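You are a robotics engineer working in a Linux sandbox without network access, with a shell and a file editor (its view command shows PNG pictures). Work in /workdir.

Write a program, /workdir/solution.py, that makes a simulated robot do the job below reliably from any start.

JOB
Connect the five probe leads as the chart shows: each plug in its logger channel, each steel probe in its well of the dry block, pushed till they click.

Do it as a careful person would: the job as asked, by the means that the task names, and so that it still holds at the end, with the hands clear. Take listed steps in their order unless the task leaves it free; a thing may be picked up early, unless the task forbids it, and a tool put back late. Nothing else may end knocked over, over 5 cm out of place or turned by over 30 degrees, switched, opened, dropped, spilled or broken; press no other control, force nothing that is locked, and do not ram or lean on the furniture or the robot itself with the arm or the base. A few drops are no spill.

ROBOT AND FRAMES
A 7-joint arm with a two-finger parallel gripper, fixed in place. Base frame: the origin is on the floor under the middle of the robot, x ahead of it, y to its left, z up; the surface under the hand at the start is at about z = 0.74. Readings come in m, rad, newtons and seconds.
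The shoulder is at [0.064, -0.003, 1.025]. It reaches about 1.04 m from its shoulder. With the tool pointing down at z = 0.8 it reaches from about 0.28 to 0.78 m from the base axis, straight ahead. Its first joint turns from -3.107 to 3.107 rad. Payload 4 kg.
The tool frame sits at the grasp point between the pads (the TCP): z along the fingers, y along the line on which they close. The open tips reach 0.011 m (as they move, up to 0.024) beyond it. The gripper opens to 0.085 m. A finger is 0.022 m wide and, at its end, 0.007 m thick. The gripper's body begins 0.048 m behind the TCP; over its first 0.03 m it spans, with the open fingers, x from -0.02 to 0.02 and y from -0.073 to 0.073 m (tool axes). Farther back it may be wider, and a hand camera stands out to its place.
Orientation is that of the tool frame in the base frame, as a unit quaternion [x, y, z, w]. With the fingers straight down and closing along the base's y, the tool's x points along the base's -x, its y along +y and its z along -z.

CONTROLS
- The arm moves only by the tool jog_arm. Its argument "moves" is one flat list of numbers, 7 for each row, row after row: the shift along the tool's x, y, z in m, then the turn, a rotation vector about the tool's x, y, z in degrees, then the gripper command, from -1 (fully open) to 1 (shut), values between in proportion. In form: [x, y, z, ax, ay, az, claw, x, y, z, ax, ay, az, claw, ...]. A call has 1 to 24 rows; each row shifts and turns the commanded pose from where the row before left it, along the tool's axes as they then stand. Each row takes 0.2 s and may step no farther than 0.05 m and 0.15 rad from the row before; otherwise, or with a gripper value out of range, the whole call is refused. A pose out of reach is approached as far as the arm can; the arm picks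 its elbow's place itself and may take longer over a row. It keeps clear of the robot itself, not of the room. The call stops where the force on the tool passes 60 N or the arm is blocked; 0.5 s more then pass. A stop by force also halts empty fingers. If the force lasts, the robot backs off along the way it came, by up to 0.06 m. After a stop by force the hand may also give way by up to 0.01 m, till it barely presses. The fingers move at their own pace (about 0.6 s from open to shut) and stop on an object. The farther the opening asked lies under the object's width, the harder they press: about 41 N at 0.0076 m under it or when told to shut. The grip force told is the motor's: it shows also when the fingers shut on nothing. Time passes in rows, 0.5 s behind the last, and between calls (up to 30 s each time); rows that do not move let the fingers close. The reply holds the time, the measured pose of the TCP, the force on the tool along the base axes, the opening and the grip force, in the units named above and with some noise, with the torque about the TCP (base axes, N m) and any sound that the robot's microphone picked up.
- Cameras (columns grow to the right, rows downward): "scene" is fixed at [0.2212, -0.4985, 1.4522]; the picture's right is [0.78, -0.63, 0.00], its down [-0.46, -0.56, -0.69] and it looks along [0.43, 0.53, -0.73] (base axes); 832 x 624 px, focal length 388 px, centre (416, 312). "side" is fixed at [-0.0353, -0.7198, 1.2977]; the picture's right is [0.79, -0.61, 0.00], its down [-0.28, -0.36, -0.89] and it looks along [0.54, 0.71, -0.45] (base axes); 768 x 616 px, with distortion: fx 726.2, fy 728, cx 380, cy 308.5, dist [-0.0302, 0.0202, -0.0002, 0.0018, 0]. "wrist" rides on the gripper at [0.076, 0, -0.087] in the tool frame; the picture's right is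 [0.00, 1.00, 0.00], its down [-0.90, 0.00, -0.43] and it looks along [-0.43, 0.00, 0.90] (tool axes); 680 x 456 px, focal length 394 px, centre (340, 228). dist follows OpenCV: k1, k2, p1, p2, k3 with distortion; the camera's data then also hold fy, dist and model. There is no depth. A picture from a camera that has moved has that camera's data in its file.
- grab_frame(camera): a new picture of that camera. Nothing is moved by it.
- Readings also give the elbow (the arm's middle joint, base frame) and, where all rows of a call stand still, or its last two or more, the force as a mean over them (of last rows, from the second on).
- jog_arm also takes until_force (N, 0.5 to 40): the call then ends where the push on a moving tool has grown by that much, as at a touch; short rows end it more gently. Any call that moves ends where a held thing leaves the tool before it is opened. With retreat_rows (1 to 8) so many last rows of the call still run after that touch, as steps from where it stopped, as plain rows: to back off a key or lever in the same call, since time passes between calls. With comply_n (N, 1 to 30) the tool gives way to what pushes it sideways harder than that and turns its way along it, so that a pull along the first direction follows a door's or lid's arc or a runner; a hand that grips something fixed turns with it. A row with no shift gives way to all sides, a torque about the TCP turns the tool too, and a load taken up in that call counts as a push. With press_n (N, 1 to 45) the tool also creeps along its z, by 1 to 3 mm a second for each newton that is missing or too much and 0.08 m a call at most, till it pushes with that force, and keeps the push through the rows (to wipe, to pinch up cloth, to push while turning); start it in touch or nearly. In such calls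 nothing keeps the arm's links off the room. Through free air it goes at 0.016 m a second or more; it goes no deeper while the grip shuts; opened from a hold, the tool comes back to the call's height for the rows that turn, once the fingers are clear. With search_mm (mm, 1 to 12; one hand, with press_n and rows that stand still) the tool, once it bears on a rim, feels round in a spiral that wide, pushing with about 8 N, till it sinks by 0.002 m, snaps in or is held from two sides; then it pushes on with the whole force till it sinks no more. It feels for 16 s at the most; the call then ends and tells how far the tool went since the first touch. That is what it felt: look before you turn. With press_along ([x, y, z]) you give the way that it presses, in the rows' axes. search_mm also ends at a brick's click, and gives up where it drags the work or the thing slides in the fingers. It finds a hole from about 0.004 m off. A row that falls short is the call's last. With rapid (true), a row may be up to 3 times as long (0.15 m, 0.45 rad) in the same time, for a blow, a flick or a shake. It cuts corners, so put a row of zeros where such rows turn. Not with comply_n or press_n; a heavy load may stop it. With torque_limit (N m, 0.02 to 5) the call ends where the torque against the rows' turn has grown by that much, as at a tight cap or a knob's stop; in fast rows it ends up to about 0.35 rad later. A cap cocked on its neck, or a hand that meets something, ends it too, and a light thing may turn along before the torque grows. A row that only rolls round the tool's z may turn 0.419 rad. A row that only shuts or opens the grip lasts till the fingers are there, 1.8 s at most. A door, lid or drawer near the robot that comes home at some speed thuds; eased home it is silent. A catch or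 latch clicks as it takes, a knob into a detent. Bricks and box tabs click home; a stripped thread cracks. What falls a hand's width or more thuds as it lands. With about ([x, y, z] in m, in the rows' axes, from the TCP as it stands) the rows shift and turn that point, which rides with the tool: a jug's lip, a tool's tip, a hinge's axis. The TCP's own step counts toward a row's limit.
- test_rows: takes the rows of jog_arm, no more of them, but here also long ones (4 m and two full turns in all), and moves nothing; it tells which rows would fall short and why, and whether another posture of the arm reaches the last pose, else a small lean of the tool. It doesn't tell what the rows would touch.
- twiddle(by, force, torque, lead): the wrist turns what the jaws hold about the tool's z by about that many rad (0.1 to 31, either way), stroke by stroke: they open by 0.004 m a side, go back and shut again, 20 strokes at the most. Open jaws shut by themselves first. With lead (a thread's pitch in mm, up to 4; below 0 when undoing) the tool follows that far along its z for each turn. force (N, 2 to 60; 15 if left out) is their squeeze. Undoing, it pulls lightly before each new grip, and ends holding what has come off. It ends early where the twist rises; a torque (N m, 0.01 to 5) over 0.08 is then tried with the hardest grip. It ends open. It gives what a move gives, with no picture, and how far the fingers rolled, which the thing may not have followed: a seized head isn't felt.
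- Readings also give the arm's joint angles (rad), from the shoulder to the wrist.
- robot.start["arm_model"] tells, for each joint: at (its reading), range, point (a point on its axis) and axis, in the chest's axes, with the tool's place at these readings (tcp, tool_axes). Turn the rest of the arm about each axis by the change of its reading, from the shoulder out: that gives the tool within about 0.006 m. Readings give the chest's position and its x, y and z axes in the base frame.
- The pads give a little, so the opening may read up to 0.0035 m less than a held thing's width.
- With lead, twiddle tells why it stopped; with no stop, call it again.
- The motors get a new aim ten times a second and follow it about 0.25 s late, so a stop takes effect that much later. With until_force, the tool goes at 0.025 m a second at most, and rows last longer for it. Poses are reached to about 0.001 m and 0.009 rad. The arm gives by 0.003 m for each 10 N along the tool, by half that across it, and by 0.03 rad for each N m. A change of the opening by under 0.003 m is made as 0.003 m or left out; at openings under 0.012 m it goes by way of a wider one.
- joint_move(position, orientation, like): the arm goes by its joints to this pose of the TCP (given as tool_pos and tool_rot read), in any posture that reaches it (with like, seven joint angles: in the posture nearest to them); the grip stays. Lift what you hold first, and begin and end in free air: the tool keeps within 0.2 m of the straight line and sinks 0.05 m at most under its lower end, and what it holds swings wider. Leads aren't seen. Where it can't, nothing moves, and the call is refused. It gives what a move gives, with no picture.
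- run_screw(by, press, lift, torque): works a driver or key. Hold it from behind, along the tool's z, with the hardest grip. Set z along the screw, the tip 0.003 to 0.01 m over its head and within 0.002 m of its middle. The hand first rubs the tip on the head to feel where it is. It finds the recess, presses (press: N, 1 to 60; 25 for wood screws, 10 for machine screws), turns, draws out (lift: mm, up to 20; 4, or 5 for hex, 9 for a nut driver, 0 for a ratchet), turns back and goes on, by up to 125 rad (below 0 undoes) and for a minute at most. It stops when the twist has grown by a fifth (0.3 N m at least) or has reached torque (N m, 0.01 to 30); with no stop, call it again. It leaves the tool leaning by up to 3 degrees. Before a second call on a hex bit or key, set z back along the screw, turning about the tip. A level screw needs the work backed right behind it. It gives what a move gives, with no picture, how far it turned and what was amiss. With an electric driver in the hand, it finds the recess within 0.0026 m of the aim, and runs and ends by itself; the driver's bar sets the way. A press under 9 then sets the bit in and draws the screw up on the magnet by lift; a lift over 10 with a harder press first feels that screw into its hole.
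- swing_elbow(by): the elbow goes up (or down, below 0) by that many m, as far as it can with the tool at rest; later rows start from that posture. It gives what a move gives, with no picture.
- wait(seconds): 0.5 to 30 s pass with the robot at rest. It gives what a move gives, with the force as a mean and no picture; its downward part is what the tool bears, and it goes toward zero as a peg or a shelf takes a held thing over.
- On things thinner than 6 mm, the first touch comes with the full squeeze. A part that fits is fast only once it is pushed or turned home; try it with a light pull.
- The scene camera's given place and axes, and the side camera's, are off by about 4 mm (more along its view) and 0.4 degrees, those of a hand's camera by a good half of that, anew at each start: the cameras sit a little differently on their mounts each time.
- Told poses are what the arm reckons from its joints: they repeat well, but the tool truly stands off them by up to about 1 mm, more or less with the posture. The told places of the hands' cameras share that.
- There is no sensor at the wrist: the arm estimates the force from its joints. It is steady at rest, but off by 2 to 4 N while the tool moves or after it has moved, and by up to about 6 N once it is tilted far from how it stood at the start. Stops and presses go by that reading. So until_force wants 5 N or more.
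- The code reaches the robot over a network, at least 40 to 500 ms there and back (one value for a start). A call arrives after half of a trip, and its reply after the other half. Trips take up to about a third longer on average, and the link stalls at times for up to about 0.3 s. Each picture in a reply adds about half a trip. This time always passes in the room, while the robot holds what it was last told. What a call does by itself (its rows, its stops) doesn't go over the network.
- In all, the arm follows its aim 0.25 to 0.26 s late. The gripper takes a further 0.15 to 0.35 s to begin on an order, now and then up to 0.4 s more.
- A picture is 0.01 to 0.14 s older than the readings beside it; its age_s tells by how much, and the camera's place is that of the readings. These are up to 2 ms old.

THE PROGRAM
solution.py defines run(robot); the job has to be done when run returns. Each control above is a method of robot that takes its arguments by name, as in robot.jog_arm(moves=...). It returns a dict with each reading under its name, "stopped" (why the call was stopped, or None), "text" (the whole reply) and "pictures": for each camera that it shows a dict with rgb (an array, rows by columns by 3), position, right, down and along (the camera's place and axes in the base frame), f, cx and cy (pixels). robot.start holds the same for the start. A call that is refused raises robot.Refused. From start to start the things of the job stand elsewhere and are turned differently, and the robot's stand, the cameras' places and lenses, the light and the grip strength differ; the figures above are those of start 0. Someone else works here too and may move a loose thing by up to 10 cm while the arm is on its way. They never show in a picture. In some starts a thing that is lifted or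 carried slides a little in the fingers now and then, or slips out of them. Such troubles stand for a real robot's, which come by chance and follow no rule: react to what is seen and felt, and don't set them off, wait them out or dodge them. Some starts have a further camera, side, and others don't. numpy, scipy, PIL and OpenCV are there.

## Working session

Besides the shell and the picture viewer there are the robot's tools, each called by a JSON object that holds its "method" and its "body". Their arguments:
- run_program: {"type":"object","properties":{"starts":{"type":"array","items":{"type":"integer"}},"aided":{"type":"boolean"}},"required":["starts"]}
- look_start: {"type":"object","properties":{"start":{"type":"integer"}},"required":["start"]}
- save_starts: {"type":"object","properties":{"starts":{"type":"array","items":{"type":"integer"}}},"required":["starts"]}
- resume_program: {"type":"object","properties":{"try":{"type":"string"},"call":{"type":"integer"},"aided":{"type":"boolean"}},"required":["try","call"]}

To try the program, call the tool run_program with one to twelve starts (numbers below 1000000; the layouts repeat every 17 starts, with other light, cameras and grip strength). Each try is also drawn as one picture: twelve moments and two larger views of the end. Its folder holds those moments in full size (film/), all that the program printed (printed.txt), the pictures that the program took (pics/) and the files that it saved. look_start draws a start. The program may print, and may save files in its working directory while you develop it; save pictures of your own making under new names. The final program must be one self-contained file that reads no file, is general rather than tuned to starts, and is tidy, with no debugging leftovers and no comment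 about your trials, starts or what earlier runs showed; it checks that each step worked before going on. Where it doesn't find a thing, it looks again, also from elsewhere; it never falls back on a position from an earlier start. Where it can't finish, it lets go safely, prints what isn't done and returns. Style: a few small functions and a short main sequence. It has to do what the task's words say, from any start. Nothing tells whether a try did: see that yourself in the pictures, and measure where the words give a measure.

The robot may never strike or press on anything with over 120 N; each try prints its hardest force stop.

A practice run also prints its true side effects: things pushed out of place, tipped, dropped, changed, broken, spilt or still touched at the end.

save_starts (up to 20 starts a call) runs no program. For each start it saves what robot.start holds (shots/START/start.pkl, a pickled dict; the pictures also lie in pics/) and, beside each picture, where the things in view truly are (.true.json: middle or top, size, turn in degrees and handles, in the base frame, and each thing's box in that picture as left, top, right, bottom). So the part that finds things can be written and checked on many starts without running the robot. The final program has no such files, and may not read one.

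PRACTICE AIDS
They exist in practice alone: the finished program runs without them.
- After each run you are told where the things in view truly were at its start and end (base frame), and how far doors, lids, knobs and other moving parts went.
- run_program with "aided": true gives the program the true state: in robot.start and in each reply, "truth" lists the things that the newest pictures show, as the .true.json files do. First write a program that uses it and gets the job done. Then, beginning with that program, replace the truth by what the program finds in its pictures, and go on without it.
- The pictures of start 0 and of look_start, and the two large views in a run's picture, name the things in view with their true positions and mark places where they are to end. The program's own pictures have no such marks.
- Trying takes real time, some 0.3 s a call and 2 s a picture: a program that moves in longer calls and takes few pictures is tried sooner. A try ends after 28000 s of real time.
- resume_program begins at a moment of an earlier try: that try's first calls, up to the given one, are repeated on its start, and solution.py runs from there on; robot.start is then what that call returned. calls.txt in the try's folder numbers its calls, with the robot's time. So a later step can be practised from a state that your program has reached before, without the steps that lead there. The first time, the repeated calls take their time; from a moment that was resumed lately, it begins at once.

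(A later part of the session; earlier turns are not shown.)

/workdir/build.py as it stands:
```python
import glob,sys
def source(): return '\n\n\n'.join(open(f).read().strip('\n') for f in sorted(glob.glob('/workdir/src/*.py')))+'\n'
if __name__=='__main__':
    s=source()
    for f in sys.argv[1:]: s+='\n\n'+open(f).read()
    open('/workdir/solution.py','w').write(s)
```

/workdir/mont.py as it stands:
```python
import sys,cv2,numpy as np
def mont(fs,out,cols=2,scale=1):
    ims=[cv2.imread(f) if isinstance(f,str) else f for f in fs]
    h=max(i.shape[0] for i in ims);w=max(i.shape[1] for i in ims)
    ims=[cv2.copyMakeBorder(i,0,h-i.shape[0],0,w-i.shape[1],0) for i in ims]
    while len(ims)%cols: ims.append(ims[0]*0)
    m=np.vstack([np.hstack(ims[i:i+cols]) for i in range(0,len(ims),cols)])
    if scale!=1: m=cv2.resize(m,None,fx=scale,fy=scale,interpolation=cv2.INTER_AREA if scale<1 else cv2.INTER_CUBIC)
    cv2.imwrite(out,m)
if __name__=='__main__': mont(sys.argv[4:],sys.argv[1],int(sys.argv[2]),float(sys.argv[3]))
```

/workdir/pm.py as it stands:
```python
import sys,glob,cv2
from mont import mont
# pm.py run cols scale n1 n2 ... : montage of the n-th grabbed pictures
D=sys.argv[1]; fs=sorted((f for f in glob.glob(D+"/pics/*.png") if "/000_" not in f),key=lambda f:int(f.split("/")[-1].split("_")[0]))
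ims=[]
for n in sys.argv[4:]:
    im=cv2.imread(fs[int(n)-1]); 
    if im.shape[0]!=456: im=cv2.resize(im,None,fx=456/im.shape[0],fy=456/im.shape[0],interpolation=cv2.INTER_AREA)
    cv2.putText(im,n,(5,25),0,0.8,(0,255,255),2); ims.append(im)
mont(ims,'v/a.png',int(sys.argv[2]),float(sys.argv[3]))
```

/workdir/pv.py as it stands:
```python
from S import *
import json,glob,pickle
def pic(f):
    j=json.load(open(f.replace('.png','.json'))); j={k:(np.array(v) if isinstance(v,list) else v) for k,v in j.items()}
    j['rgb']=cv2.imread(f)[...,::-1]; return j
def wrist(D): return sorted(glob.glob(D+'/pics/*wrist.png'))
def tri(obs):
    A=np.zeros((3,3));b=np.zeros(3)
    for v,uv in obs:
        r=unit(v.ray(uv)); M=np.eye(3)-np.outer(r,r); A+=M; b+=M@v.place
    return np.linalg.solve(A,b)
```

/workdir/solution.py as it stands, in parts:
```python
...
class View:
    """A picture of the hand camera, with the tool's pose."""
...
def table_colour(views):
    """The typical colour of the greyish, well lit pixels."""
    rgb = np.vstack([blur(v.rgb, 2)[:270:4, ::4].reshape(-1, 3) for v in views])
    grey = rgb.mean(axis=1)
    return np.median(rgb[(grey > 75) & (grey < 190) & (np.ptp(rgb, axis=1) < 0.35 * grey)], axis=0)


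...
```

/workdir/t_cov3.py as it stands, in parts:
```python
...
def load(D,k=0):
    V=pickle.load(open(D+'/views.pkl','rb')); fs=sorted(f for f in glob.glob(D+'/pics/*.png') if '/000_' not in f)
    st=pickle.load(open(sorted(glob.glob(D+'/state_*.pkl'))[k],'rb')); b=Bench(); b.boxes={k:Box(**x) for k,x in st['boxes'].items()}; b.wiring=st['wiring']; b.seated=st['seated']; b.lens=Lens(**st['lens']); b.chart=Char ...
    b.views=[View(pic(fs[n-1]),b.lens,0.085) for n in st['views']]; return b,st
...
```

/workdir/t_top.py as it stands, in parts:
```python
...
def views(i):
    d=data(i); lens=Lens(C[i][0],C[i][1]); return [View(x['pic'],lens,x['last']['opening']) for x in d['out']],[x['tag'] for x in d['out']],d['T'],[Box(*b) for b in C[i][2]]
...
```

```bash
cd /workdir && python3 build.py dbg.py && cp solution.py sol035.py && python3 -c "import ast;ast.parse(open('solution.py').read())" && python3 - <<'E'
from t_cov3 import *
D='runs/034_start62'; b,st=load(D)
V=pickle.load(open(D+'/views.pkl','rb')); fs=sorted(f for f in glob.glob(D+'/pics/*.png') if '/000_' not in f)
vs=[View(pic(fs[v['n']-1]),b.lens,v['opening']) for v in V[:25] if 'find_boxes' in v['stack']]
print(table_colour(b,vs))
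E
```

```text
[126.9756 140.2969 152.3828]
```

{"method": "run_program", "body": {"starts": [62,67,68,69,70,71,72,73,74,75,76,77]}}

```text
start 62: the program ran to its end; ended at 1393 s after 617 calls; force stops 0; side effects: none; picture: runs/035_start62/film.png
truly, at the start (base frame, m): red lead middle [0.83, 0.245, 0.743]; red plug middle [0.709, 0.288, 0.747], turned -107.0 degrees; red probe middle [0.683, 0.254, 0.747], turned -107.0 degrees; yellow lead middle [0.797, -0.293, 0.743]; yellow plug middle [0.669, -0.268, 0.747], turned -92.0 degrees; yellow probe middle [0.652, -0.307, 0.747], turned -92.0 degrees; green lead middle [0.771, 0.435, 0.744]; green plug middle [0.644, 0.464, 0.747], turned -94.0 degrees; green probe middle [0.625, 0.425, 0.747], turned -94.0 degrees; blue lead middle [0.575, -0.259, 0.743]; blue plug middle [0.459, -0.23, 0.747], turned -54.0 degrees; blue probe middle [0.471, -0.271, 0.747], turned -54.0 degrees; white lead middle [0.691, 0.404, 0.743]; white plug middle [0.562, 0.38, 0.747], turned -70.0 degrees; white probe middle [0.562, 0.337, 0.747], turned -70.0 degrees; dry block middle [0.666, -0.137, 0.791], turned -83.0 degrees
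truly, at the end (base frame, m): red lead middle [0.501, 0.001, 0.766]; red plug middle [0.576, 0.163, 0.782], turned 96.0 degrees; red probe middle [0.616, -0.142, 0.782], turned 97.0 degrees; yellow lead middle [0.487, 0.005, 0.774]; yellow plug middle [0.58, 0.123, 0.781], turned -88.0 degrees; yellow probe middle [0.607, -0.063, 0.782], turned 97.0 degrees; green lead middle [0.523, -0.073, 0.772]; green plug middle [0.582, 0.083, 0.782], turned -85.0 degrees; green probe middle [0.626, -0.222, 0.782], turned 97.0 degrees; blue lead middle [0.509, -0.012, 0.758]; blue plug middle [0.587, 0.043, 0.782], turned 95.0 degrees; blue probe middle [0.612, -0.103, 0.782], turned 97.0 degrees; white lead middle [0.5, -0.101, 0.755]; white plug middle [0.59, 0.004, 0.782], turned 96.0 degrees; white probe middle [0.621, -0.182, 0.782], turned 97.0 degrees; dry block middle [0.666, -0.137, 0.791], turned -83.0 degrees
All five leads are connected.
 calls 617 pics 142 t 1392.9 real 2192 cpu 67

start 67: the program ran to its end; ended at 1257 s after 592 calls; force stops 0; side effects: none; picture: runs/035_start67/film.png
truly, at the start (base frame, m): red lead middle [0.261, 0.533, 0.797]; red plug middle [0.209, 0.463, 0.747], turned -38.0 degrees; red probe middle [0.231, 0.426, 0.747], turned -38.0 degrees; yellow lead middle [0.632, 0.267, 0.743]; yellow plug middle [0.54, 0.172, 0.747], turned -30.0 degrees; yellow probe middle [0.567, 0.139, 0.747], turned -30.0 degrees; green lead middle [0.279, 0.803, 0.743]; green plug middle [0.149, 0.787, 0.747], turned -74.0 degrees; green probe middle [0.145, 0.744, 0.747], turned -74.0 degrees; blue lead middle [0.761, 0.109, 0.743]; blue plug middle [0.635, 0.074, 0.747], turned -66.0 degrees; blue probe middle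 [0.638, 0.032, 0.747], turned -66.0 degrees; white lead middle [0.265, 0.635, 0.743]; white plug middle [0.156, 0.563, 0.747], turned -48.0 degrees; white probe middle [0.172, 0.523, 0.747], turned -48.0 degrees; dry block middle [0.519, 0.339, 0.791], turned -40.0 degrees
truly, at the end (base frame, m): red lead middle [0.308, 0.346, 0.773]; red plug middle [0.242, 0.489, 0.782], turned -42.0 degrees; red probe middle [0.488, 0.301, 0.782], turned 140.0 degrees; yellow lead middle [0.285, 0.331, 0.756]; yellow plug middle [0.272, 0.463, 0.782], turned -41.0 degrees; yellow probe middle [0.426, 0.352, 0.782], turned 140.0 degrees; green lead middle [0.366, 0.268, 0.769]; green plug middle [0.303, 0.436, 0.782], turned 140.0 degrees; green probe middle [0.549, 0.25, 0.782], turned 141.0 degrees; blue lead middle [0.33, 0.28, 0.756]; blue plug middle [0.333, 0.41, 0.782], turned -41.0 degrees; blue probe middle [0.457, 0.326, 0.782], turned 140.0 degrees; white lead middle [0.373, 0.246, 0.766]; white plug middle [0.363, 0.384, 0.782], turned 139.0 degrees; white probe middle [0.518, 0.275, 0.782], turned 140.0 degrees; probe logger middle [0.345, 0.486, 0.783], turned -41.0 degrees
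All five leads are connected.
 calls 592 pics 138 t 1257.2 real 2128 cpu 67

start 68: the program ran to its end; ended at 1243 s after 633 calls; force stops 0; side effects: none; picture: runs/035_start68/film.png
truly, at the start (base frame, m): red lead middle [0.407, 0.29, 0.761]; red plug middle [0.341, 0.211, 0.747], turned -68.0 degrees; red probe middle [0.342, 0.169, 0.747], turned -68.0 degrees; yellow lead middle [0.568, -0.25, 0.743]; yellow plug middle [0.442, -0.216, 0.747], turned -96.0 degrees; yellow probe middle [0.422, -0.254, 0.747], turned -96.0 degrees; green lead middle [0.565, 0.433, 0.743]; green plug middle [0.448, 0.491, 0.747], turned -107.0 degrees; green probe middle [0.422, 0.457, 0.747], turned -107.0 degrees; blue lead middle [0.64, -0.376, 0.743]; blue plug middle [0.511, -0.353, 0.747], turned -91.0 degrees; blue probe middle [0.495, -0.393, 0.747], turned -91.0 degrees; white lead middle [0.452, 0.444, 0.748]; white plug middle [0.343, 0.381, 0.747], turned -58.0 degrees; white probe middle [0.351, 0.339, 0.747], turned -58.0 degrees; probe logger middle [0.453, 0.155, 0.783], turned -89.0 degrees
truly, at the end (base frame, m): red lead middle [0.359, 0.068, 0.763]; red plug middle [0.386, 0.233, 0.782], turned 91.0 degrees; red probe middle [0.443, -0.078, 0.782], turned 91.0 degrees; yellow lead middle [0.307, 0.084, 0.757]; yellow plug middle [0.386, 0.192, 0.782], turned 94.0 degrees; yellow probe middle [0.441, 0.002, 0.782], turned 91.0 degrees; green lead middle [0.369, 0.005, 0.793]; green plug middle [0.388, 0.153, 0.782], turned 92.0 degrees; green probe middle [0.445, -0.159, 0.782], turned 92.0 degrees; blue lead middle [0.308, -0.003, 0.768]; blue plug middle [0.388, 0.113, 0.782], turned 92.0 degrees; blue probe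 middle [0.442, -0.039, 0.782], turned -89.0 degrees; white lead middle [0.324, -0.028, 0.778]; white plug middle [0.39, 0.073, 0.782], turned -88.0 degrees; white probe middle [0.444, -0.118, 0.782], turned 91.0 degrees; probe logger middle [0.454, 0.155, 0.783], turned -89.0 degrees
Trying again: the arm did not get through (stopped in row 3: the held thing left the tool; the commanded pose is now the measured one).
All five leads are connected.
 calls 633 pics 151 t 1242.6 real 2097 cpu 70

start 69: the program ran to its end; ended at 1141 s after 593 calls; force stops 0; side effects: none; picture: runs/035_start69/film.png
truly, at the start (base frame, m): red lead middle [0.26, 0.52, 0.743]; red plug middle [0.246, 0.406, 0.747], turned -20.0 degrees; red probe middle [0.278, 0.377, 0.747], turned -20.0 degrees; yellow lead middle [0.629, 0.172, 0.743]; yellow plug middle [0.496, 0.177, 0.747], turned -77.0 degrees; yellow probe middle [0.49, 0.135, 0.747], turned -77.0 degrees; green lead middle [0.223, 0.712, 0.744]; green plug middle [0.099, 0.672, 0.747], turned -65.0 degrees; green probe middle [0.104, 0.628, 0.747], turned -62.0 degrees; blue lead middle [0.795, 0.081, 0.743]; blue plug middle [0.671, 0.039, 0.747], turned -63.0 degrees; blue probe middle [0.675, -0.003, 0.747], turned -63.0 degrees; white lead middle [0.25, 0.665, 0.744]; white plug middle [0.151, 0.585, 0.747], turned -39.0 degrees; white probe middle [0.168, 0.542, 0.747], turned -42.0 degrees; dry block middle [0.551, 0.29, 0.791], turned -46.0 degrees
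truly, at the end (base frame, m): red lead middle [0.339, 0.303, 0.774]; red plug middle [0.273, 0.447, 0.782], turned 141.0 degrees; red probe middle [0.515, 0.256, 0.782], turned -46.0 degrees; yellow lead middle [0.314, 0.287, 0.758]; yellow plug middle [0.303, 0.421, 0.782], turned -40.0 degrees; yellow probe middle [0.459, 0.313, 0.782], turned 134.0 degrees; green lead middle [0.387, 0.226, 0.767]; green plug middle [0.334, 0.396, 0.782], turned 141.0 degrees; green probe middle [0.571, 0.198, 0.782], turned 134.0 degrees; blue lead middle [0.374, 0.22, 0.767]; blue plug middle [0.365, 0.37, 0.782], turned 140.0 degrees; blue probe middle [0.487, 0.284, 0.782], turned -46.0 degrees; white lead middle [0.404, 0.209, 0.768]; white plug middle [0.395, 0.344, 0.782], turned -40.0 degrees; white probe middle [0.543, 0.227, 0.782], turned 134.0 degrees; probe logger middle [0.376, 0.446, 0.783], turned -40.0 degrees
Trying again: the arm did not get through (stopped in row 4: the held thing left the tool; the commanded pose is now the measured one).
All five leads are connected.
 calls 593 pics 140 t 1141.1 real 1992 cpu 72

start 70: the program ran to its end; ended at 1235 s after 595 calls; force stops 0; side effects: none; picture: runs/035_start70/film.png
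truly, at the start (base frame, m): red lead middle [0.597, 0.175, 0.743]; red plug middle [0.477, 0.226, 0.747], turned -104.0 degrees; red probe middle [0.452, 0.19, 0.747], turned -104.0 degrees; yellow lead middle [0.505, -0.372, 0.743]; yellow plug middle [0.381, -0.338, 0.747], turned -102.0 degrees; yellow probe middle [0.358, -0.374, 0.747], turned -102.0 degrees; green lead middle [0.47, 0.41, 0.743]; green plug middle [0.348, 0.362, 0.747], turned -60.0 degrees; green probe middle [0.355, 0.32, 0.747], turned -60.0 degrees; blue lead middle [0.692, -0.48, 0.743]; blue plug middle [0.57, -0.431, 0.747], turned -103.0 degrees; blue probe middle [0.547, -0.467, 0.747], turned -103.0 degrees; white lead middle [0.478, 0.251, 0.743]; white plug middle [0.364, 0.239, 0.747], turned -100.0 degrees; white probe middle [0.341, 0.203, 0.747], turned -100.0 degrees; probe logger middle [0.515, 0.039, 0.783], turned -102.0 degrees
truly, at the end (base frame, m): red lead middle [0.382, -0.023, 0.775]; red plug middle [0.468, 0.129, 0.782], turned 80.0 degrees; red probe middle [0.435, -0.186, 0.782], turned 85.0 degrees; yellow lead middle [0.347, 0.008, 0.757]; yellow plug middle [0.459, 0.09, 0.782], turned 80.0 degrees; yellow probe middle [0.443, -0.106, 0.782], turned 85.0 degrees; green lead middle [0.379, -0.094, 0.767]; green plug middle [0.452, 0.051, 0.782], turned -102.0 degrees; green probe middle [0.43, -0.265, 0.782], turned 85.0 degrees; blue lead middle [0.329, -0.05, 0.76]; blue plug middle [0.444, 0.012, 0.782], turned 79.0 degrees; blue probe middle [0.44, -0.146, 0.782], turned 86.0 degrees; white lead middle [0.404, -0.126, 0.764]; white plug middle [0.436, -0.027, 0.782], turned -102.0 degrees; white probe middle [0.433, -0.226, 0.782], turned 85.0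 degrees; probe logger middle [0.516, 0.038, 0.783], turned -101.0 degrees
All five leads are connected.
 calls 595 pics 127 t 1235.4 real 2200 cpu 64

start 71: the program ran to its end; ended at 1253 s after 616 calls; force stops 0; side effects: none; picture: runs/035_start71/film.png
truly, at the start (base frame, m): red lead middle [0.326, 0.441, 0.744]; red plug middle [0.29, 0.352, 0.747], turned -57.0 degrees; red probe middle [0.299, 0.311, 0.747], turned -57.0 degrees; yellow lead middle [0.849, 0.26, 0.743]; yellow plug middle [0.73, 0.206, 0.747], turned -57.0 degrees; yellow probe middle [0.739, 0.164, 0.747], turned -57.0 degrees; green lead middle [0.267, 0.526, 0.743]; green plug middle [0.16, 0.451, 0.747], turned -46.0 degrees; green probe middle [0.177, 0.411, 0.747], turned -46.0 degrees; blue lead middle [0.904, 0.157, 0.743]; blue plug middle [0.777, 0.126, 0.747], turned -67.0 degrees; blue probe middle [0.778, 0.083, 0.747], turned -67.0 degrees; white lead middle [0.215, 0.701, 0.743]; white plug middle [0.165, 0.581, 0.747], turned -14.0 degrees; white probe middle [0.2, 0.556, 0.747], turned -14.0 degrees; probe logger middle [0.44, 0.438, 0.783], turned -47.0 degrees
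truly, at the end (base frame, m): red lead middle [0.341, 0.277, 0.755]; red plug middle [0.338, 0.451, 0.782], turned 133.0 degrees; red probe middle [0.507, 0.199, 0.782], turned -59.0 degrees; yellow lead middle [0.324, 0.281, 0.759]; yellow plug middle [0.365, 0.421, 0.782], turned 135.0 degrees; yellow probe middle [0.465, 0.267, 0.782], turned 121.0 degrees; green lead middle [0.398, 0.22, 0.762]; green plug middle [0.392, 0.393, 0.782], turned 133.0 degrees; green probe middle [0.548, 0.13, 0.782], turned 121.0 degrees; blue lead middle [0.353, 0.237, 0.758]; blue plug middle [0.42, 0.363, 0.782], turned 134.0 degrees; blue probe middle [0.487, 0.233, 0.782], turned 121.0 degrees; white lead middle [0.392, 0.197, 0.768]; white plug middle [0.447, 0.334, 0.782], turned 134.0 degrees; white probe middle [0.528, 0.164, 0.782], turned 121.0 degrees; dry block middle [0.55, 0.224, 0.791], turned -59.0 degrees
All five leads are connected.
 calls 616 pics 141 t 1253.4 real 2099 cpu 68

start 72: the program ran to its end; ended at 1236 s after 546 calls; force stops 0; side effects: none; picture: runs/035_start72/film.png
truly, at the start (base frame, m): red lead middle [0.494, 0.196, 0.743]; red plug middle [0.363, 0.193, 0.747], turned -80.0 degrees; red probe middle [0.355, 0.151, 0.747], turned -80.0 degrees; yellow lead middle [0.502, -0.364, 0.743]; yellow plug middle [0.371, -0.357, 0.747], turned -84.0 degrees; yellow probe middle [0.36, -0.399, 0.747], turned -84.0 degrees; green lead middle [0.602, 0.412, 0.743]; green plug middle [0.471, 0.405, 0.747], turned -78.0 degrees; green probe middle [0.464, 0.363, 0.747], turned -78.0 degrees; blue lead middle [0.656, -0.466, 0.743]; blue plug middle [0.528, -0.44, 0.747], turned -93.0 degrees; blue probe middle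 [0.511, -0.48, 0.747], turned -93.0 degrees; white lead middle [0.456, 0.345, 0.743]; white plug middle [0.33, 0.31, 0.747], turned -66.0 degrees; white probe middle [0.333, 0.268, 0.747], turned -66.0 degrees; probe logger middle [0.511, 0.057, 0.783], turned -83.0 degrees
truly, at the end (base frame, m): red lead middle [0.365, -0.019, 0.763]; red plug middle [0.437, 0.128, 0.782], turned -83.0 degrees; red probe middle [0.434, -0.177, 0.782], turned 85.0 degrees; yellow lead middle [0.332, 0.0, 0.755]; yellow plug middle [0.442, 0.088, 0.782], turned 97.0 degrees; yellow probe middle [0.44, -0.097, 0.782], turned 85.0 degrees; green lead middle [0.359, -0.1, 0.772]; green plug middle [0.446, 0.049, 0.782], turned -83.0 degrees; green probe middle [0.428, -0.256, 0.782], turned 85.0 degrees; blue lead middle [0.332, -0.063, 0.758]; blue plug middle [0.451, 0.009, 0.782], turned -83.0 degrees; blue probe middle [0.437, -0.137, 0.782], turned 85.0 degrees; white lead middle [0.329, -0.103, 0.764]; white plug middle [0.456, -0.031, 0.782], turned -82.0 degrees; white probe middle [0.431, -0.217, 0.782], turned 85.0 degrees; dry block middle [0.484, -0.181, 0.791], turned -94.0 degrees
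All five leads are connected.
 calls 546 pics 127 t 1235.5 real 2088 cpu 65

start 73: the program ran to its end; ended at 1163 s after 585 calls; force stops 0; side effects: none; picture: runs/035_start73/film.png
truly, at the start (base frame, m): red lead middle [0.457, 0.202, 0.743]; red plug middle [0.346, 0.162, 0.747], turned -83.0 degrees; red probe middle [0.335, 0.121, 0.747], turned -83.0 degrees; yellow lead middle [0.459, -0.244, 0.744]; yellow plug middle [0.351, -0.165, 0.747], turned -107.0 degrees; yellow probe middle [0.325, -0.198, 0.747], turned -107.0 degrees; green lead middle [0.451, 0.41, 0.743]; green plug middle [0.326, 0.373, 0.747], turned -64.0 degrees; green probe middle [0.329, 0.33, 0.747], turned -64.0 degrees; blue lead middle [0.452, -0.309, 0.743]; blue plug middle [0.324, -0.334, 0.747], turned -70.0 degrees; blue probe middle [0.323, -0.377, 0.747], turned -70.0 degrees; white lead middle [0.672, 0.304, 0.743]; white plug middle [0.557, 0.366, 0.747], turned -109.0 degrees; white probe middle [0.53, 0.333, 0.747], turned -109.0 degrees; dry block middle [0.525, -0.13, 0.791], turned -90.0 degrees
truly, at the end (base frame, m): red lead middle [0.379, 0.027, 0.764]; red plug middle [0.465, 0.178, 0.782], turned 88.0 degrees; red probe middle [0.474, -0.13, 0.782], turned 90.0 degrees; yellow lead middle [0.347, 0.056, 0.758]; yellow plug middle [0.463, 0.138, 0.782], turned 86.0 degrees; yellow probe middle [0.474, -0.05, 0.782], turned 90.0 degrees; green lead middle [0.385, -0.052, 0.776]; green plug middle [0.46, 0.099, 0.781], turned 87.0 degrees; green probe middle [0.473, -0.21, 0.782], turned 90.0 degrees; blue lead middle [0.352, -0.013, 0.757]; blue plug middle [0.457, 0.058, 0.782], turned 87.0 degrees; blue probe middle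 [0.475, -0.09, 0.782], turned 90.0 degrees; white lead middle [0.362, -0.076, 0.761]; white plug middle [0.455, 0.019, 0.782], turned -92.0 degrees; white probe middle [0.473, -0.17, 0.782], turned 90.0 degrees; dry block middle [0.525, -0.13, 0.791], turned -90.0 degrees
Trying again: the arm did not get through (stopped in row 3: the held thing left the tool; the commanded pose is now the measured one).
All five leads are connected.
 calls 585 pics 139 t 1163.1 real 1960 cpu 67

start 74: the program ran to its end; ended at 1314 s after 604 calls; force stops 0; side effects: none; picture: runs/035_start74/film.png
truly, at the start (base frame, m): red lead middle [0.349, 0.428, 0.743]; red plug middle [0.272, 0.346, 0.747], turned -63.0 degrees; red probe middle [0.277, 0.303, 0.747], turned -63.0 degrees; yellow lead middle [0.704, 0.06, 0.743]; yellow plug middle [0.595, -0.012, 0.747], turned -48.0 degrees; yellow probe middle [0.61, -0.052, 0.747], turned -48.0 degrees; green lead middle [0.354, 0.631, 0.744]; green plug middle [0.223, 0.628, 0.747], turned -82.0 degrees; green probe middle [0.217, 0.59, 0.747], turned -80.0 degrees; blue lead middle [0.914, 0.071, 0.743]; blue plug middle [0.788, 0.036, 0.747], turned -65.0 degrees; blue probe middle [0.791, -0.007, 0.747], turned -65.0 degrees; white lead middle [0.312, 0.547, 0.743]; white plug middle [0.204, 0.472, 0.747], turned -44.0 degrees; white probe middle [0.222, 0.433, 0.747], turned -44.0 degrees; probe logger middle [0.455, 0.364, 0.783], turned -44.0 degrees
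truly, at the end (base frame, m): red lead middle [0.345, 0.193, 0.758]; red plug middle [0.353, 0.373, 0.782], turned -43.0 degrees; red probe middle [0.517, 0.121, 0.782], turned -54.0 degrees; yellow lead middle [0.332, 0.205, 0.756]; yellow plug middle [0.38, 0.345, 0.782], turned 136.0 degrees; yellow probe middle [0.469, 0.185, 0.782], turned 126.0 degrees; green lead middle [0.411, 0.126, 0.761]; green plug middle [0.409, 0.317, 0.782], turned 137.0 degrees; green probe middle [0.565, 0.057, 0.782], turned 126.0 degrees; blue lead middle [0.373, 0.154, 0.761]; blue plug middle [0.438, 0.289, 0.782], turned 136.0 degrees; blue probe middle [0.492, 0.152, 0.782], turned 127.0 degrees; white lead middle [0.411, 0.122, 0.765]; white plug middle [0.467, 0.261, 0.782], turned 135.0 degrees; white probe middle [0.541, 0.089, 0.782], turned 126.0 degrees; probe logger middle [0.455, 0.364, 0.783], turned -44.0 degrees
Trying again: the arm did not get through (stopped in row 5: the held thing left the tool; the commanded pose is now the measured one).
All five leads are connected.
 calls 604 pics 145 t 1314.2 real 2167 cpu 68

start 75: the program ran to its end; ended at 1264 s after 598 calls; force stops 0; side effects: none; picture: runs/035_start75/film.png
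truly, at the start (base frame, m): red lead middle [0.29, 0.645, 0.743]; red plug middle [0.184, 0.579, 0.747], turned -56.0 degrees; red probe middle [0.194, 0.537, 0.747], turned -56.0 degrees; yellow lead middle [0.555, 0.178, 0.743]; yellow plug middle [0.424, 0.153, 0.747], turned -59.0 degrees; yellow probe middle [0.432, 0.111, 0.747], turned -59.0 degrees; green lead middle [0.129, 0.653, 0.743]; green plug middle [0.002, 0.621, 0.747], turned -67.0 degrees; green probe middle [0.003, 0.578, 0.747], turned -67.0 degrees; blue lead middle [0.691, 0.145, 0.743]; blue plug middle [0.596, 0.055, 0.747], turned -38.0 degrees; blue probe middle [0.618, 0.018, 0.747], turned -38.0 degrees; white lead middle [0.173, 0.606, 0.744]; white plug middle [0.09, 0.525, 0.747], turned -62.0 degrees; white probe middle [0.095, 0.483, 0.747], turned -62.0 degrees; probe logger middle [0.288, 0.43, 0.783], turned -19.0 degrees
truly, at the end (base frame, m): red lead middle [0.269, 0.255, 0.769]; red plug middle [0.193, 0.393, 0.782], turned 163.0 degrees; red probe middle [0.453, 0.26, 0.782], turned 130.0 degrees; yellow lead middle [0.248, 0.263, 0.771]; yellow plug middle [0.231, 0.382, 0.782], turned -17.0 degrees; yellow probe middle [0.4, 0.32, 0.782], turned 131.0 degrees; green lead middle [0.327, 0.215, 0.78]; green plug middle [0.269, 0.369, 0.782], turned -18.0 degrees; green probe middle [0.505, 0.199, 0.782], turned 131.0 degrees; blue lead middle [0.305, 0.219, 0.761]; blue plug middle [0.307, 0.356, 0.782], turned 162.0 degrees; blue probe middle [0.426, 0.289, 0.782], turned -49.0 degrees; white lead middle [0.34, 0.204, 0.758]; white plug middle [0.345, 0.344, 0.782], turned -18.0 degrees; white probe middle [0.479, 0.229, 0.782], turned 130.0 degrees; dry block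 middle [0.491, 0.292, 0.791], turned -49.0 degrees
Trying again: an end of the green lead cannot be taken where it was seen.
All five leads are connected.
 calls 598 pics 143 t 1263.9 real 2007 cpu 71

start 76: the program ran to its end; ended at 1187 s after 574 calls; force stops 0; side effects: none; picture: runs/035_start76/film.png
truly, at the start (base frame, m): red lead middle [0.318, 0.445, 0.744]; red plug middle [0.223, 0.366, 0.747], turned -56.0 degrees; red probe middle [0.233, 0.324, 0.747], turned -56.0 degrees; yellow lead middle [0.779, 0.13, 0.743]; yellow plug middle [0.669, 0.059, 0.747], turned -49.0 degrees; yellow probe middle [0.684, 0.019, 0.747], turned -49.0 degrees; green lead middle [0.289, 0.706, 0.743]; green plug middle [0.175, 0.643, 0.747], turned -52.0 degrees; green probe middle [0.188, 0.602, 0.747], turned -52.0 degrees; blue lead middle [0.737, 0.017, 0.743]; blue plug middle [0.655, -0.087, 0.747], turned -7.0 degrees; blue probe middle [0.693, -0.107, 0.747], turned -7.0 degrees; white lead middle [0.325, 0.524, 0.743]; white plug middle [0.196, 0.5, 0.747], turned -70.0 degrees; white probe middle [0.195, 0.457, 0.747], turned -70.0 degrees; probe logger middle [0.398, 0.334, 0.783], turned -38.0 degrees
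truly, at the end (base frame, m): red lead middle [0.344, 0.184, 0.759]; red plug middle [0.295, 0.331, 0.782], turned 143.0 degrees; red probe middle [0.524, 0.145, 0.782], turned 112.0 degrees; yellow lead middle [0.328, 0.216, 0.771]; yellow plug middle [0.326, 0.307, 0.782], turned 142.0 degrees; yellow probe middle [0.493, 0.218, 0.782], turned 113.0 degrees; green lead middle [0.379, 0.128, 0.765]; green plug middle [0.358, 0.282, 0.782], turned -38.0 degrees; green probe middle [0.555, 0.071, 0.782], turned 112.0 degrees; blue lead middle [0.366, 0.132, 0.756]; blue plug middle [0.389, 0.257, 0.782], turned -39.0 degrees; blue probe middle [0.509, 0.182, 0.782], turned 113.0 degrees; white lead middle [0.377, 0.109, 0.768]; white plug middle [0.421, 0.233, 0.782], turned -38.0 degrees; white probe middle [0.539, 0.108, 0.782], turned 113.0 degrees; dry block middle [0.57, 0.164, 0.791], turned -67.0 degrees
All five leads are connected.
 calls 574 pics 136 t 1187.0 real 2060 cpu 69

start 77: the program ran to its end; ended at 1382 s after 607 calls; force stops 0; side effects: none; picture: runs/035_start77/film.png
truly, at the start (base frame, m): red lead middle [0.212, 0.521, 0.743]; red plug middle [0.183, 0.397, 0.747], turned -12.0 degrees; red probe middle [0.219, 0.374, 0.747], turned -12.0 degrees; yellow lead middle [0.582, 0.214, 0.743]; yellow plug middle [0.467, 0.147, 0.747], turned -32.0 degrees; yellow probe middle [0.493, 0.112, 0.747], turned -32.0 degrees; green lead middle [0.119, 0.722, 0.743]; green plug middle [0.034, 0.623, 0.747], turned -32.0 degrees; green probe middle [0.06, 0.589, 0.747], turned -32.0 degrees; blue lead middle [0.761, 0.225, 0.743]; blue plug middle [0.676, 0.126, 0.747], turned -32.0 degrees; blue probe middle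 [0.702, 0.092, 0.747], turned -32.0 degrees; white lead middle [0.317, 0.744, 0.743]; white plug middle [0.194, 0.702, 0.747], turned -62.0 degrees; white probe middle [0.199, 0.659, 0.747], turned -62.0 degrees; probe logger middle [0.352, 0.494, 0.783], turned -44.0 degrees
truly, at the end (base frame, m): red lead middle [0.307, 0.353, 0.759]; red plug middle [0.249, 0.503, 0.782], turned -44.0 degrees; red probe middle [0.462, 0.275, 0.782], turned 126.0 degrees; yellow lead middle [0.318, 0.356, 0.762]; yellow plug middle [0.278, 0.475, 0.782], turned 136.0 degrees; yellow probe middle [0.414, 0.34, 0.782], turned -54.0 degrees; green lead middle [0.348, 0.282, 0.777]; green plug middle [0.306, 0.447, 0.782], turned -45.0 degrees; green probe middle [0.509, 0.211, 0.782], turned 126.0 degrees; blue lead middle [0.3, 0.291, 0.757]; blue plug middle [0.335, 0.419, 0.782], turned -45.0 degrees; blue probe middle [0.438, 0.307, 0.782], turned 126.0 degrees; white lead middle [0.346, 0.252, 0.759]; white plug middle [0.363, 0.39, 0.782], turned -44.0 degrees; white probe middle [0.485, 0.243, 0.782], turned 126.0 degrees; dry block middle [0.502, 0.305, 0.791], turned -54.0 degrees
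Trying again: the arm did not get through (out of reach).
All five leads are connected.
yr:None calls 607 pics 141 t 1382.1 real 2257 cpu 72
```

```bash
cd /workdir; cat endm.py; python3 endm.py runs/035_start*; grep -n '!!' runs/035_start77/log.txt runs/035_start75/log.txt | cut -c1-200; cat sumr.sh
```

```text
import sys,glob,cv2,pickle
from mont import mont
ims=[]
for D in sys.argv[1:]:
    V=pickle.load(open(D+'/views.pkl','rb')); fs=sorted(f for f in glob.glob(D+'/pics/*.png') if '/000_' not in f)
    v=[v for v in V if 'inspect' in v['stack']][-1]
    im=cv2.imread(fs[v['n']-1])[:340]; cv2.putText(im,D.split('/')[-1],(5,25),0,0.8,(0,255,255),2); ims.append(im)
mont(ims,'v/a.png',3,0.75)
runs/035_start77/log.txt:238: 215  490.7   !! carry_tethered the arm did not get through (out of reach)
runs/035_start77/log.txt:244: 219  517.9  !! connect the arm did not get through (out of reach)
runs/035_start75/log.txt:517: 465  967.7    !! look_closely an end of the green lead cannot be taken where it was seen
runs/035_start75/log.txt:518: 465  967.7   !! take an end of the green lead cannot be taken where it was seen
runs/035_start75/log.txt:519: 465  967.7  !! connect an end of the green lead cannot be taken where it was seen
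# sumr.sh RUNS : notable events
for D in "$@"; do echo "== $D"; grep -E "!! connect|!! choose|comb \[|press_again \[|draw_out ->|set_down ->|thud|WRONG|box moved|enter -> False|push_home -> False|Traceback|stopped in row.*(passed|blocked)|survey \[ *True" $D/log.txt | sed -E 's/ +/ /g; s/the commanded pose.*//' | cut -c1-${W:-130}; done
```

View /workdir/v/a.png

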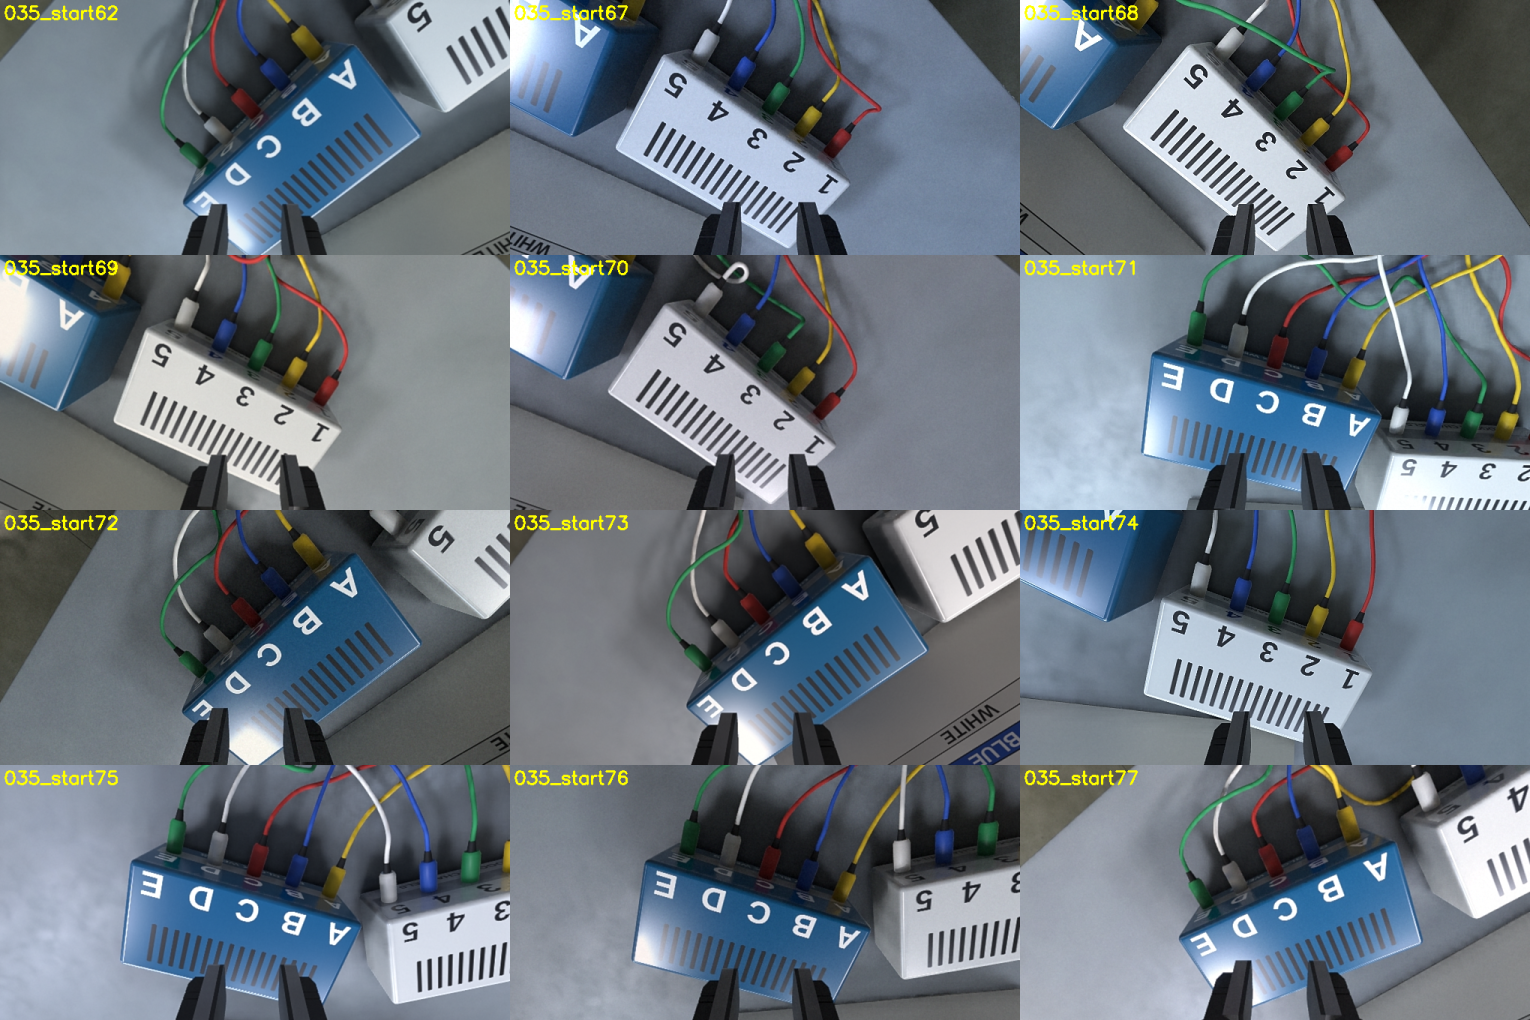

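```bash
cd /workdir && sed -n 215,262p runs/035_start77/log.txt | sed -E 's/ +/ /g' | cut -c1-330; bash sumr.sh runs/035_start* | cut -c1-110
```

```text
 195 433.4 seating_gap -> -0.0005
 195 433.4 connect -> [yellow [0.1112 0.5495 0.74 ]]
 195 433.4 choose [ [yellow [0.1112 0.5495 0.74 ]] Counter()]
 198 438.1 view 52 P([0.1037 0.5371 1.009 ] y1.08 t-0.00 r-0.00) q3,7 -0.946 2.334
 198 438.1 loose_ends -> [E(yellow [0.0892 0.5563] y1.63 q1421)]
 198 438.1 OPT yellow [(0.0, 1, 1421)]
 198 438.1 choose -> [G(E(yellow [0.0892 0.5563] y1.63 q1421) P([0.0896 0.5486 0.7663] y-4.66 t0.14 r0.00) direct=True c0.03) [0.2878 0.487 0.782 ]]
 198 438.1 connect [ G(E(yellow [0.0892 0.5563] y1.63 q1421) P([0.0896 0.5486 0.7663] y-4.66 t0.14 r0.00) direct=True c0.03) [0.2878 0.487 0.782 ]]
 198 438.1 take [ G(E(yellow [0.0892 0.5563] y1.63 q1421) P([0.0896 0.5486 0.7663] y-4.66 t0.14 r0.00) direct=True c0.03)]
 199 439.8 look_closely [ G(E(yellow [0.0892 0.5563] y1.63 q1421) P([0.0896 0.5486 0.7663] y-4.66 t0.14 r0.00) direct=True c0.03)]
 203 452.0 view 53 P([0.0909 0.548 0.8756] y-4.66 t0.14 r-0.00) q3,7 0.251 -2.833
 203 452.0 look_closely -> G(E(yellow [0.0891 0.5565] y1.67 q2034) P([0.0899 0.5488 0.7663] y-4.61 t0.14 r0.00) direct=True c0.01)
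 206 460.3 take -> G(E(yellow [0.0891 0.5565] y1.67 q2034) P([0.0901 0.5491 0.766 ] y-4.61 t0.14 r0.00) direct=True c0.01)
 206 460.3 lift [ G(E(yellow [0.0891 0.5565] y1.67 q2034) P([0.0901 0.5491 0.766 ] y-4.61 t0.14 r0.00) direct=True c0.01)]
 208 462.2 view 54 P([0.0901 0.5496 0.7962] y-4.61 t0.14 r0.00) q3,7 0.206 -2.737
 210 464.4 view 55 P([0.0903 0.549 0.8268] y-4.61 t0.14 r0.00) q3,7 0.225 -2.751
 212 467.1 view 56 P([0.09 0.549 0.8654] y-4.61 t0.14 r0.00) q3,7 0.248 -2.772
 212 467.1 lift -> H(yellow probe [-0.0196 0. 0.022 ] t0.142)
 212 467.1 carry_tethered [ [0.2878 0.487 0.782 ] P([0.3759 0.2866 0.9161] y-5.65 t0.14 r0.00)]
 213 487.0 . jog_arm [0.2133, 0.2906, 1.0136] [-0.7, 2.4, -0.5] ["out of reach, approached as far as the arm can: row 20 (row 20: the arm would meet the robot's body; short by 0.003 m and 0.017 rad)"]
 213 487.0 . SWIVEL [1.852, 0.122, 0.86, 1.88, -0.089, 1.204, -3.067] [0.2133, 0.2906, 1.0136]
 214 489.8 . jog_arm [0.265, 0.2922, 1.0126] [-0.4, 0.7, -0.8] ["out of reach, approached as far as the arm can: row 2 (row 2: the arm would meet the robot's body; short by 0.007 m and 0.017 rad)"]
 215 490.7 . jog_arm [0.2648, 0.2923, 1.0126] [-0.1, 0.7, -0.7] ["out of reach, approached as far as the arm can: row 1 (row 1: the arm would meet the robot's body; short by 0.04 m and 0.087 rad)"]
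 215 490.7 !! carry_tethered the arm did not get through (out of reach)
 215 490.7 set_down [ G(E(yellow [0.0891 0.5565] y1.67 q2034) P([0.0901 0.5491 0.766 ] y-4.61 t0.14 r0.00) direct=True c0.01) [0.2878 0.487 0.782 ]]
 215 490.7 landing_spot -> [0.1169 0.5281 0.74 ]
 215 490.7 carry_tethered [ [0.2878 0.487 0.782 ] P([0.1169 0.5281 0.908 ] y-3.38 t0.14 r0.00)]
 216 496.6 . jog_arm [0.1972, 0.346, 1.012] [0.0, 0.4, 0.0] ["out of reach, approached as far as the arm can: row 13 (row 13: the arm would meet the robot's body; short by 0.022 m and 0.07 rad)"]
 219 517.9 set_down -> [0.1169 0.5281 0.74 ]
 219 517.9 !! connect the arm did not get through (out of reach)
 222 535.9 check_box [ plug]
 224 538.1 view 57 P([0.3184 0.4603 0.9896] y0.66 t0.00 r-0.00) q3,7 -0.031 2.724
 224 538.1 seating_gap -> -0.0010
 224 538.1 seating_gap -> -0.0005
 224 538.1 check_box [ probe]
 227 542.7 view 58 P([0.4644 0.276 0.9881] y0.21 t0.00 r0.01) q3,7 0.11 2.803
 227 542.7 seating_gap -> -0.0005
 227 542.7 choose [ None Counter({'yellow': 1})]
 227 542.7 survey [ False]
 231 549.3 view 59 P([0.678 0.1654 1.049 ] y-0.16 t-0.00 r-0.00) q3,7 0.185 2.763
 233 551.7 view 60 P([0.5218 0.0718 1.0497] y-0.26 t0.00 r-0.00) q3,7 0.063 2.742
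 235 554.7 view 61 P([0.292 0.2908 1.0513] y0.47 t0.00 r0.00) q3,7 -0.257 2.674
 237 558.2 view 62 P([0.1009 0.5425 1.0497] y1.08 t-0.00 r0.00) q3,7 -0.452 2.564
 239 561.1 view 63 P([0.2151 0.6854 1.0513] y0.95 t0.19 r0.07) q3,7 -0.375 2.662
 239 561.1 loose_ends -> [E(yellow [0.11 0.5268] y2.89 q547) E(yellow [0.1721 0.5354] y-0.09 q471)]
 239 561.1 OPT yellow [(7.6, 0, 546), (17.5, 0, 471)]
 239 561.1 loose_ends -> [E(green [0.0692 0.6021] y4.17 q1014) E(green [0.0352 0.6231] y4.15 q767)]
 239 561.1 OPT green [(0.9, 1, 1014), (1.3, 1, 766)]
== runs/035_start62
 255 577.5 set_down -> [0.5549 0.2875 0.74 ]
 394 894.5 set_down -> [0.5548 0.2873 0.74 ]
 518 1184.2 set_down -> [ 0.5291 -0.3386 0.74 ]
== runs/035_start67
 253 535.5 set_down -> [0.0779 0.582 0.74 ]
 487 1042.5 set_down -> [0.1359 0.5726 0.74 ]
 523 1119.2 enter -> False
 525 1121.3 draw_out -> True
 590 1254.4 box moved plug [-0.4 2.1] -0.03
== runs/035_start68
 70 145.1 set_down -> [0.3526 0.4761 0.74 ]
 505 1003.9 set_down -> [0.3658 0.3464 0.74 ]
 563 1107.5 !! connect the arm did not get through (stopped in row 3: the held thing left the tool; 
== runs/035_start69
 197 373.0 !! connect the arm did not get through (stopped in row 4: the held thing left the tool; 
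 499 946.2 set_down -> [0.169 0.491 0.74 ]
== runs/035_start70
 127 268.4 box moved plug [ 0.8 -0.6] 0.64
 130 272.6 comb [ red probe]
 138 297.4 comb [ yellow probe]
 145 313.7 comb [ blue probe]
 206 436.4 comb [ blue probe]
 259 546.1 comb [ blue probe]
 471 977.1 press_again [ white probe 0.0100]
 488 1023.3 push_home -> False
== runs/035_start71
 52 122.5 set_down -> [0.0942 0.5791 0.74 ]
 273 555.0 set_down -> [0.6329 0.0341 0.74 ]
 307 643.0 enter -> False
 309 645.1 draw_out -> True
 408 830.6 set_down -> [0.6331 0.0346 0.74 ]
== runs/035_start72
== runs/035_start73
 511 1029.0 !! connect the arm did not get through (stopped in row 3: the held thing left the tool; 
 556 1129.4 enter -> False
 558 1131.4 draw_out -> True
 563 1137.0 enter -> False
 565 1139.0 draw_out -> True
== runs/035_start74
 52 124.3 set_down -> [0.1326 0.5165 0.74 ]
 474 1037.8 set_down -> [ 0.6404 -0.0343 0.74 ]
 536 1166.4 . jog_arm [0.2576, 0.3905, 0.8669] [0.2, -0.7, -0.7] ['heard: thud', 'stopped in row 5: the held t
 536 1166.4 !! connect the arm did not get through (stopped in row 5: the held thing left the tool; 
== runs/035_start75
 435 903.0 box moved plug [1.9 1.3] 1.11
 465 967.7 !! connect an end of the green lead cannot be taken where it was seen
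 502 1042.8 set_down -> [0.1022 0.5085 0.74 ]
== runs/035_start76
 57 123.2 set_down -> [0.099 0.508 0.74 ]
== runs/035_start77
 154 336.9 set_down -> [0.6278 0.0313 0.74 ]
 219 517.9 set_down -> [0.1169 0.5281 0.74 ]
 219 517.9 !! connect the arm did not get through (out of reach)
 285 671.0 comb [ blue plug]
 292 688.5 comb [ white plug]
```

```bash
cd /workdir && awk '$1>=455 && $1<=497' runs/035_start70/log.txt | sed -E 's/ +/ /g' | cut -c1-200; grep -c "press_again \[" runs/03[1345]_start*/log.txt | grep -v ':0'
```

```text
 455 957.8 . [-14.2 -0.5 0.1] F [-0.6 0.7 0.7] M [-0.35 -0.2 0.02] op 0.0149 {} []
 456 958.6 . [-15.7 0.2 0.2] F [-0.1 1.3 1.9] M [-0.37 -0.03 0. ] op 0.0149 {} []
 457 960.4 . [-6.1 0.4 -0.6] F [-4.4 3.2 1.1] M [-0.53 -0.19 -0.02] op 0.0149 {'until_force': 6} []
 457 960.4 enter -> True
 457 960.4 push_home [ H(green plug [-0.0203 0. 0.0235] t0.138) P([0.4443 0.0523 0.8026] y-0.20 t0.13 r0.00)]
 458 961.4 . [-4.3 0.4 -0.6] F [-7.1 2.2 1.7] M [-0.57 -0.09 0.01] op 0.0149 {} []
 459 962.4 . [-3.3 0.6 -0.5] F [-12.1 3.4 2.7] M [-0.62 -0.28 -0.03] op 0.0149 {} []
 460 963.4 . [-0.5 0.5 -0.9] F [-10.7 1.3 1.9] M [-0.37 -0.07 0.02] op 0.0149 {} []
 461 964.4 . [ 1.4 0.7 -0.6] F [-11.4 4.1 1.3] M [-0.61 0.11 0.01] op 0.0149 {} ['heard: snap']
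 462 965.4 . [ 1.3 0.8 -0.7] F [-8. 3.5 0.6] M [-0.53 0.04 0.02] op 0.0149 {} []
 463 966.4 . [ 1.2 0.8 -0.7] F [-4.3 3.4 -0.7] M [-0.52 -0.01 -0.01] op 0.0149 {} []
 463 966.4 push_home -> True
 465 970.0 check_box [ plug]
 468 972.9 view 103 P([0.469 0.0473 0.9891] y-0.28 t-0.00 r-0.00) q3,7 -1.218 2.189
 468 972.9 seating_gap -> -0.0005
 468 972.9 seating_gap -> 0.0005
 468 972.9 seating_gap -> -0.0010
 468 972.9 seating_gap -> -0.0005
 468 972.9 check_box [ probe]
 471 977.1 view 104 P([ 0.4377 -0.1877 0.989 ] y-0.86 t-0.00 r0.00) q3,7 -1.141 2.232
 471 977.1 seating_gap -> 0.0005
 471 977.1 seating_gap -> -0.0005
 471 977.1 seating_gap -> -0.0005
 471 977.1 cable_in_front -> 69
 471 977.1 seating_gap -> 0.0100
 471 977.1 press_again [ white probe 0.0100]
 477 996.5 . jog_arm [0.3997, -0.2229, 0.8017] [0.2, 3.5, 2.5] ['stopped in row 1: the held thing left the tool; the commanded pose is now the measured one']
 477 996.5 push_home [ H(white probe [-0.0198 0. 0.0228] t0.140) P([ 0.4101 -0.2238 0.8018] y-6.36 t0.14 r0.00)]
 478 997.5 . [-10.5 0.2 -0.2] F [-5.1 -0.5 2.9] M [-0.29 -0. -0.17] op 0.0144 {} []
 479 998.5 . [-10.3 0. -0.2] F [-10.4 0.9 5.2] M [-0.28 0.07 -0.11] op 0.0144 {} []
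 480 999.5 . [-10.3 0. -0.2] F [-14.1 2.1 4.7] M [-0.32 0.29 -0.04] op 0.0144 {} []
 481 1000.5 . [-10.3 -0.2 -0.2] F [-18.3 2.8 4.5] M [-0.3 0.35 -0.13] op 0.0144 {} []
 482 1004.7 . [-10.2 0.1 -0.6] F [-14.3 3.4 4.5] M [-0.34 0.33 0.04] op 0.0144 {'press_n': 16} []
 483 1008.9 . [-9.4 0.2 -1.2] F [-17.8 -0.3 1.7] M [-0.09 0.24 -0.05] op 0.0144 {'press_n': 19} []
 484 1013.0 . [-7.7 0.3 -1.4] F [-19. 2.4 2.2] M [-0.39 0.43 -0.06] op 0.0144 {'press_n': 22} []
 485 1017.2 . [-5.5 0.3 -1.5] F [-20.6 2. 3.3] M [-0.35 0.71 0.04] op 0.0144 {'press_n': 25} []
 486 1021.3 . [-3.4 0.2 -1.6] F [-24.6 1.9 5. ] M [-0.34 0.7 -0.1 ] op 0.0144 {'press_n': 28} []
 487 1022.3 . [-4. 0.1 -2.1] F [-8.3 3.1 -2.7] M [-0.36 0.53 -0.06] op 0.0144 {} []
 488 1023.3 . [-4.1 -0.1 -1.8] F [-2.8 4. -0.1] M [-0.4 0.38 0.05] op 0.0144 {} []
 488 1023.3 push_home -> False
 490 1027.0 choose [ None Counter()]
 490 1027.0 survey [ False]
 494 1032.2 view 105 P([ 0.477 -0.4307 1.049 ] y-6.67 t0.00 r0.01) q3,7 0.326 -2.613
 496 1034.1 view 106 P([ 0.3062 -0.3701 1.0507] y-6.85 t0.00 r-0.01) q3,7 0.398 -2.606
runs/035_start70/log.txt:1
```

```bash
cd /workdir && python3 pm.py runs/035_start70 1 1.6 104
```

```text
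(no output)
```

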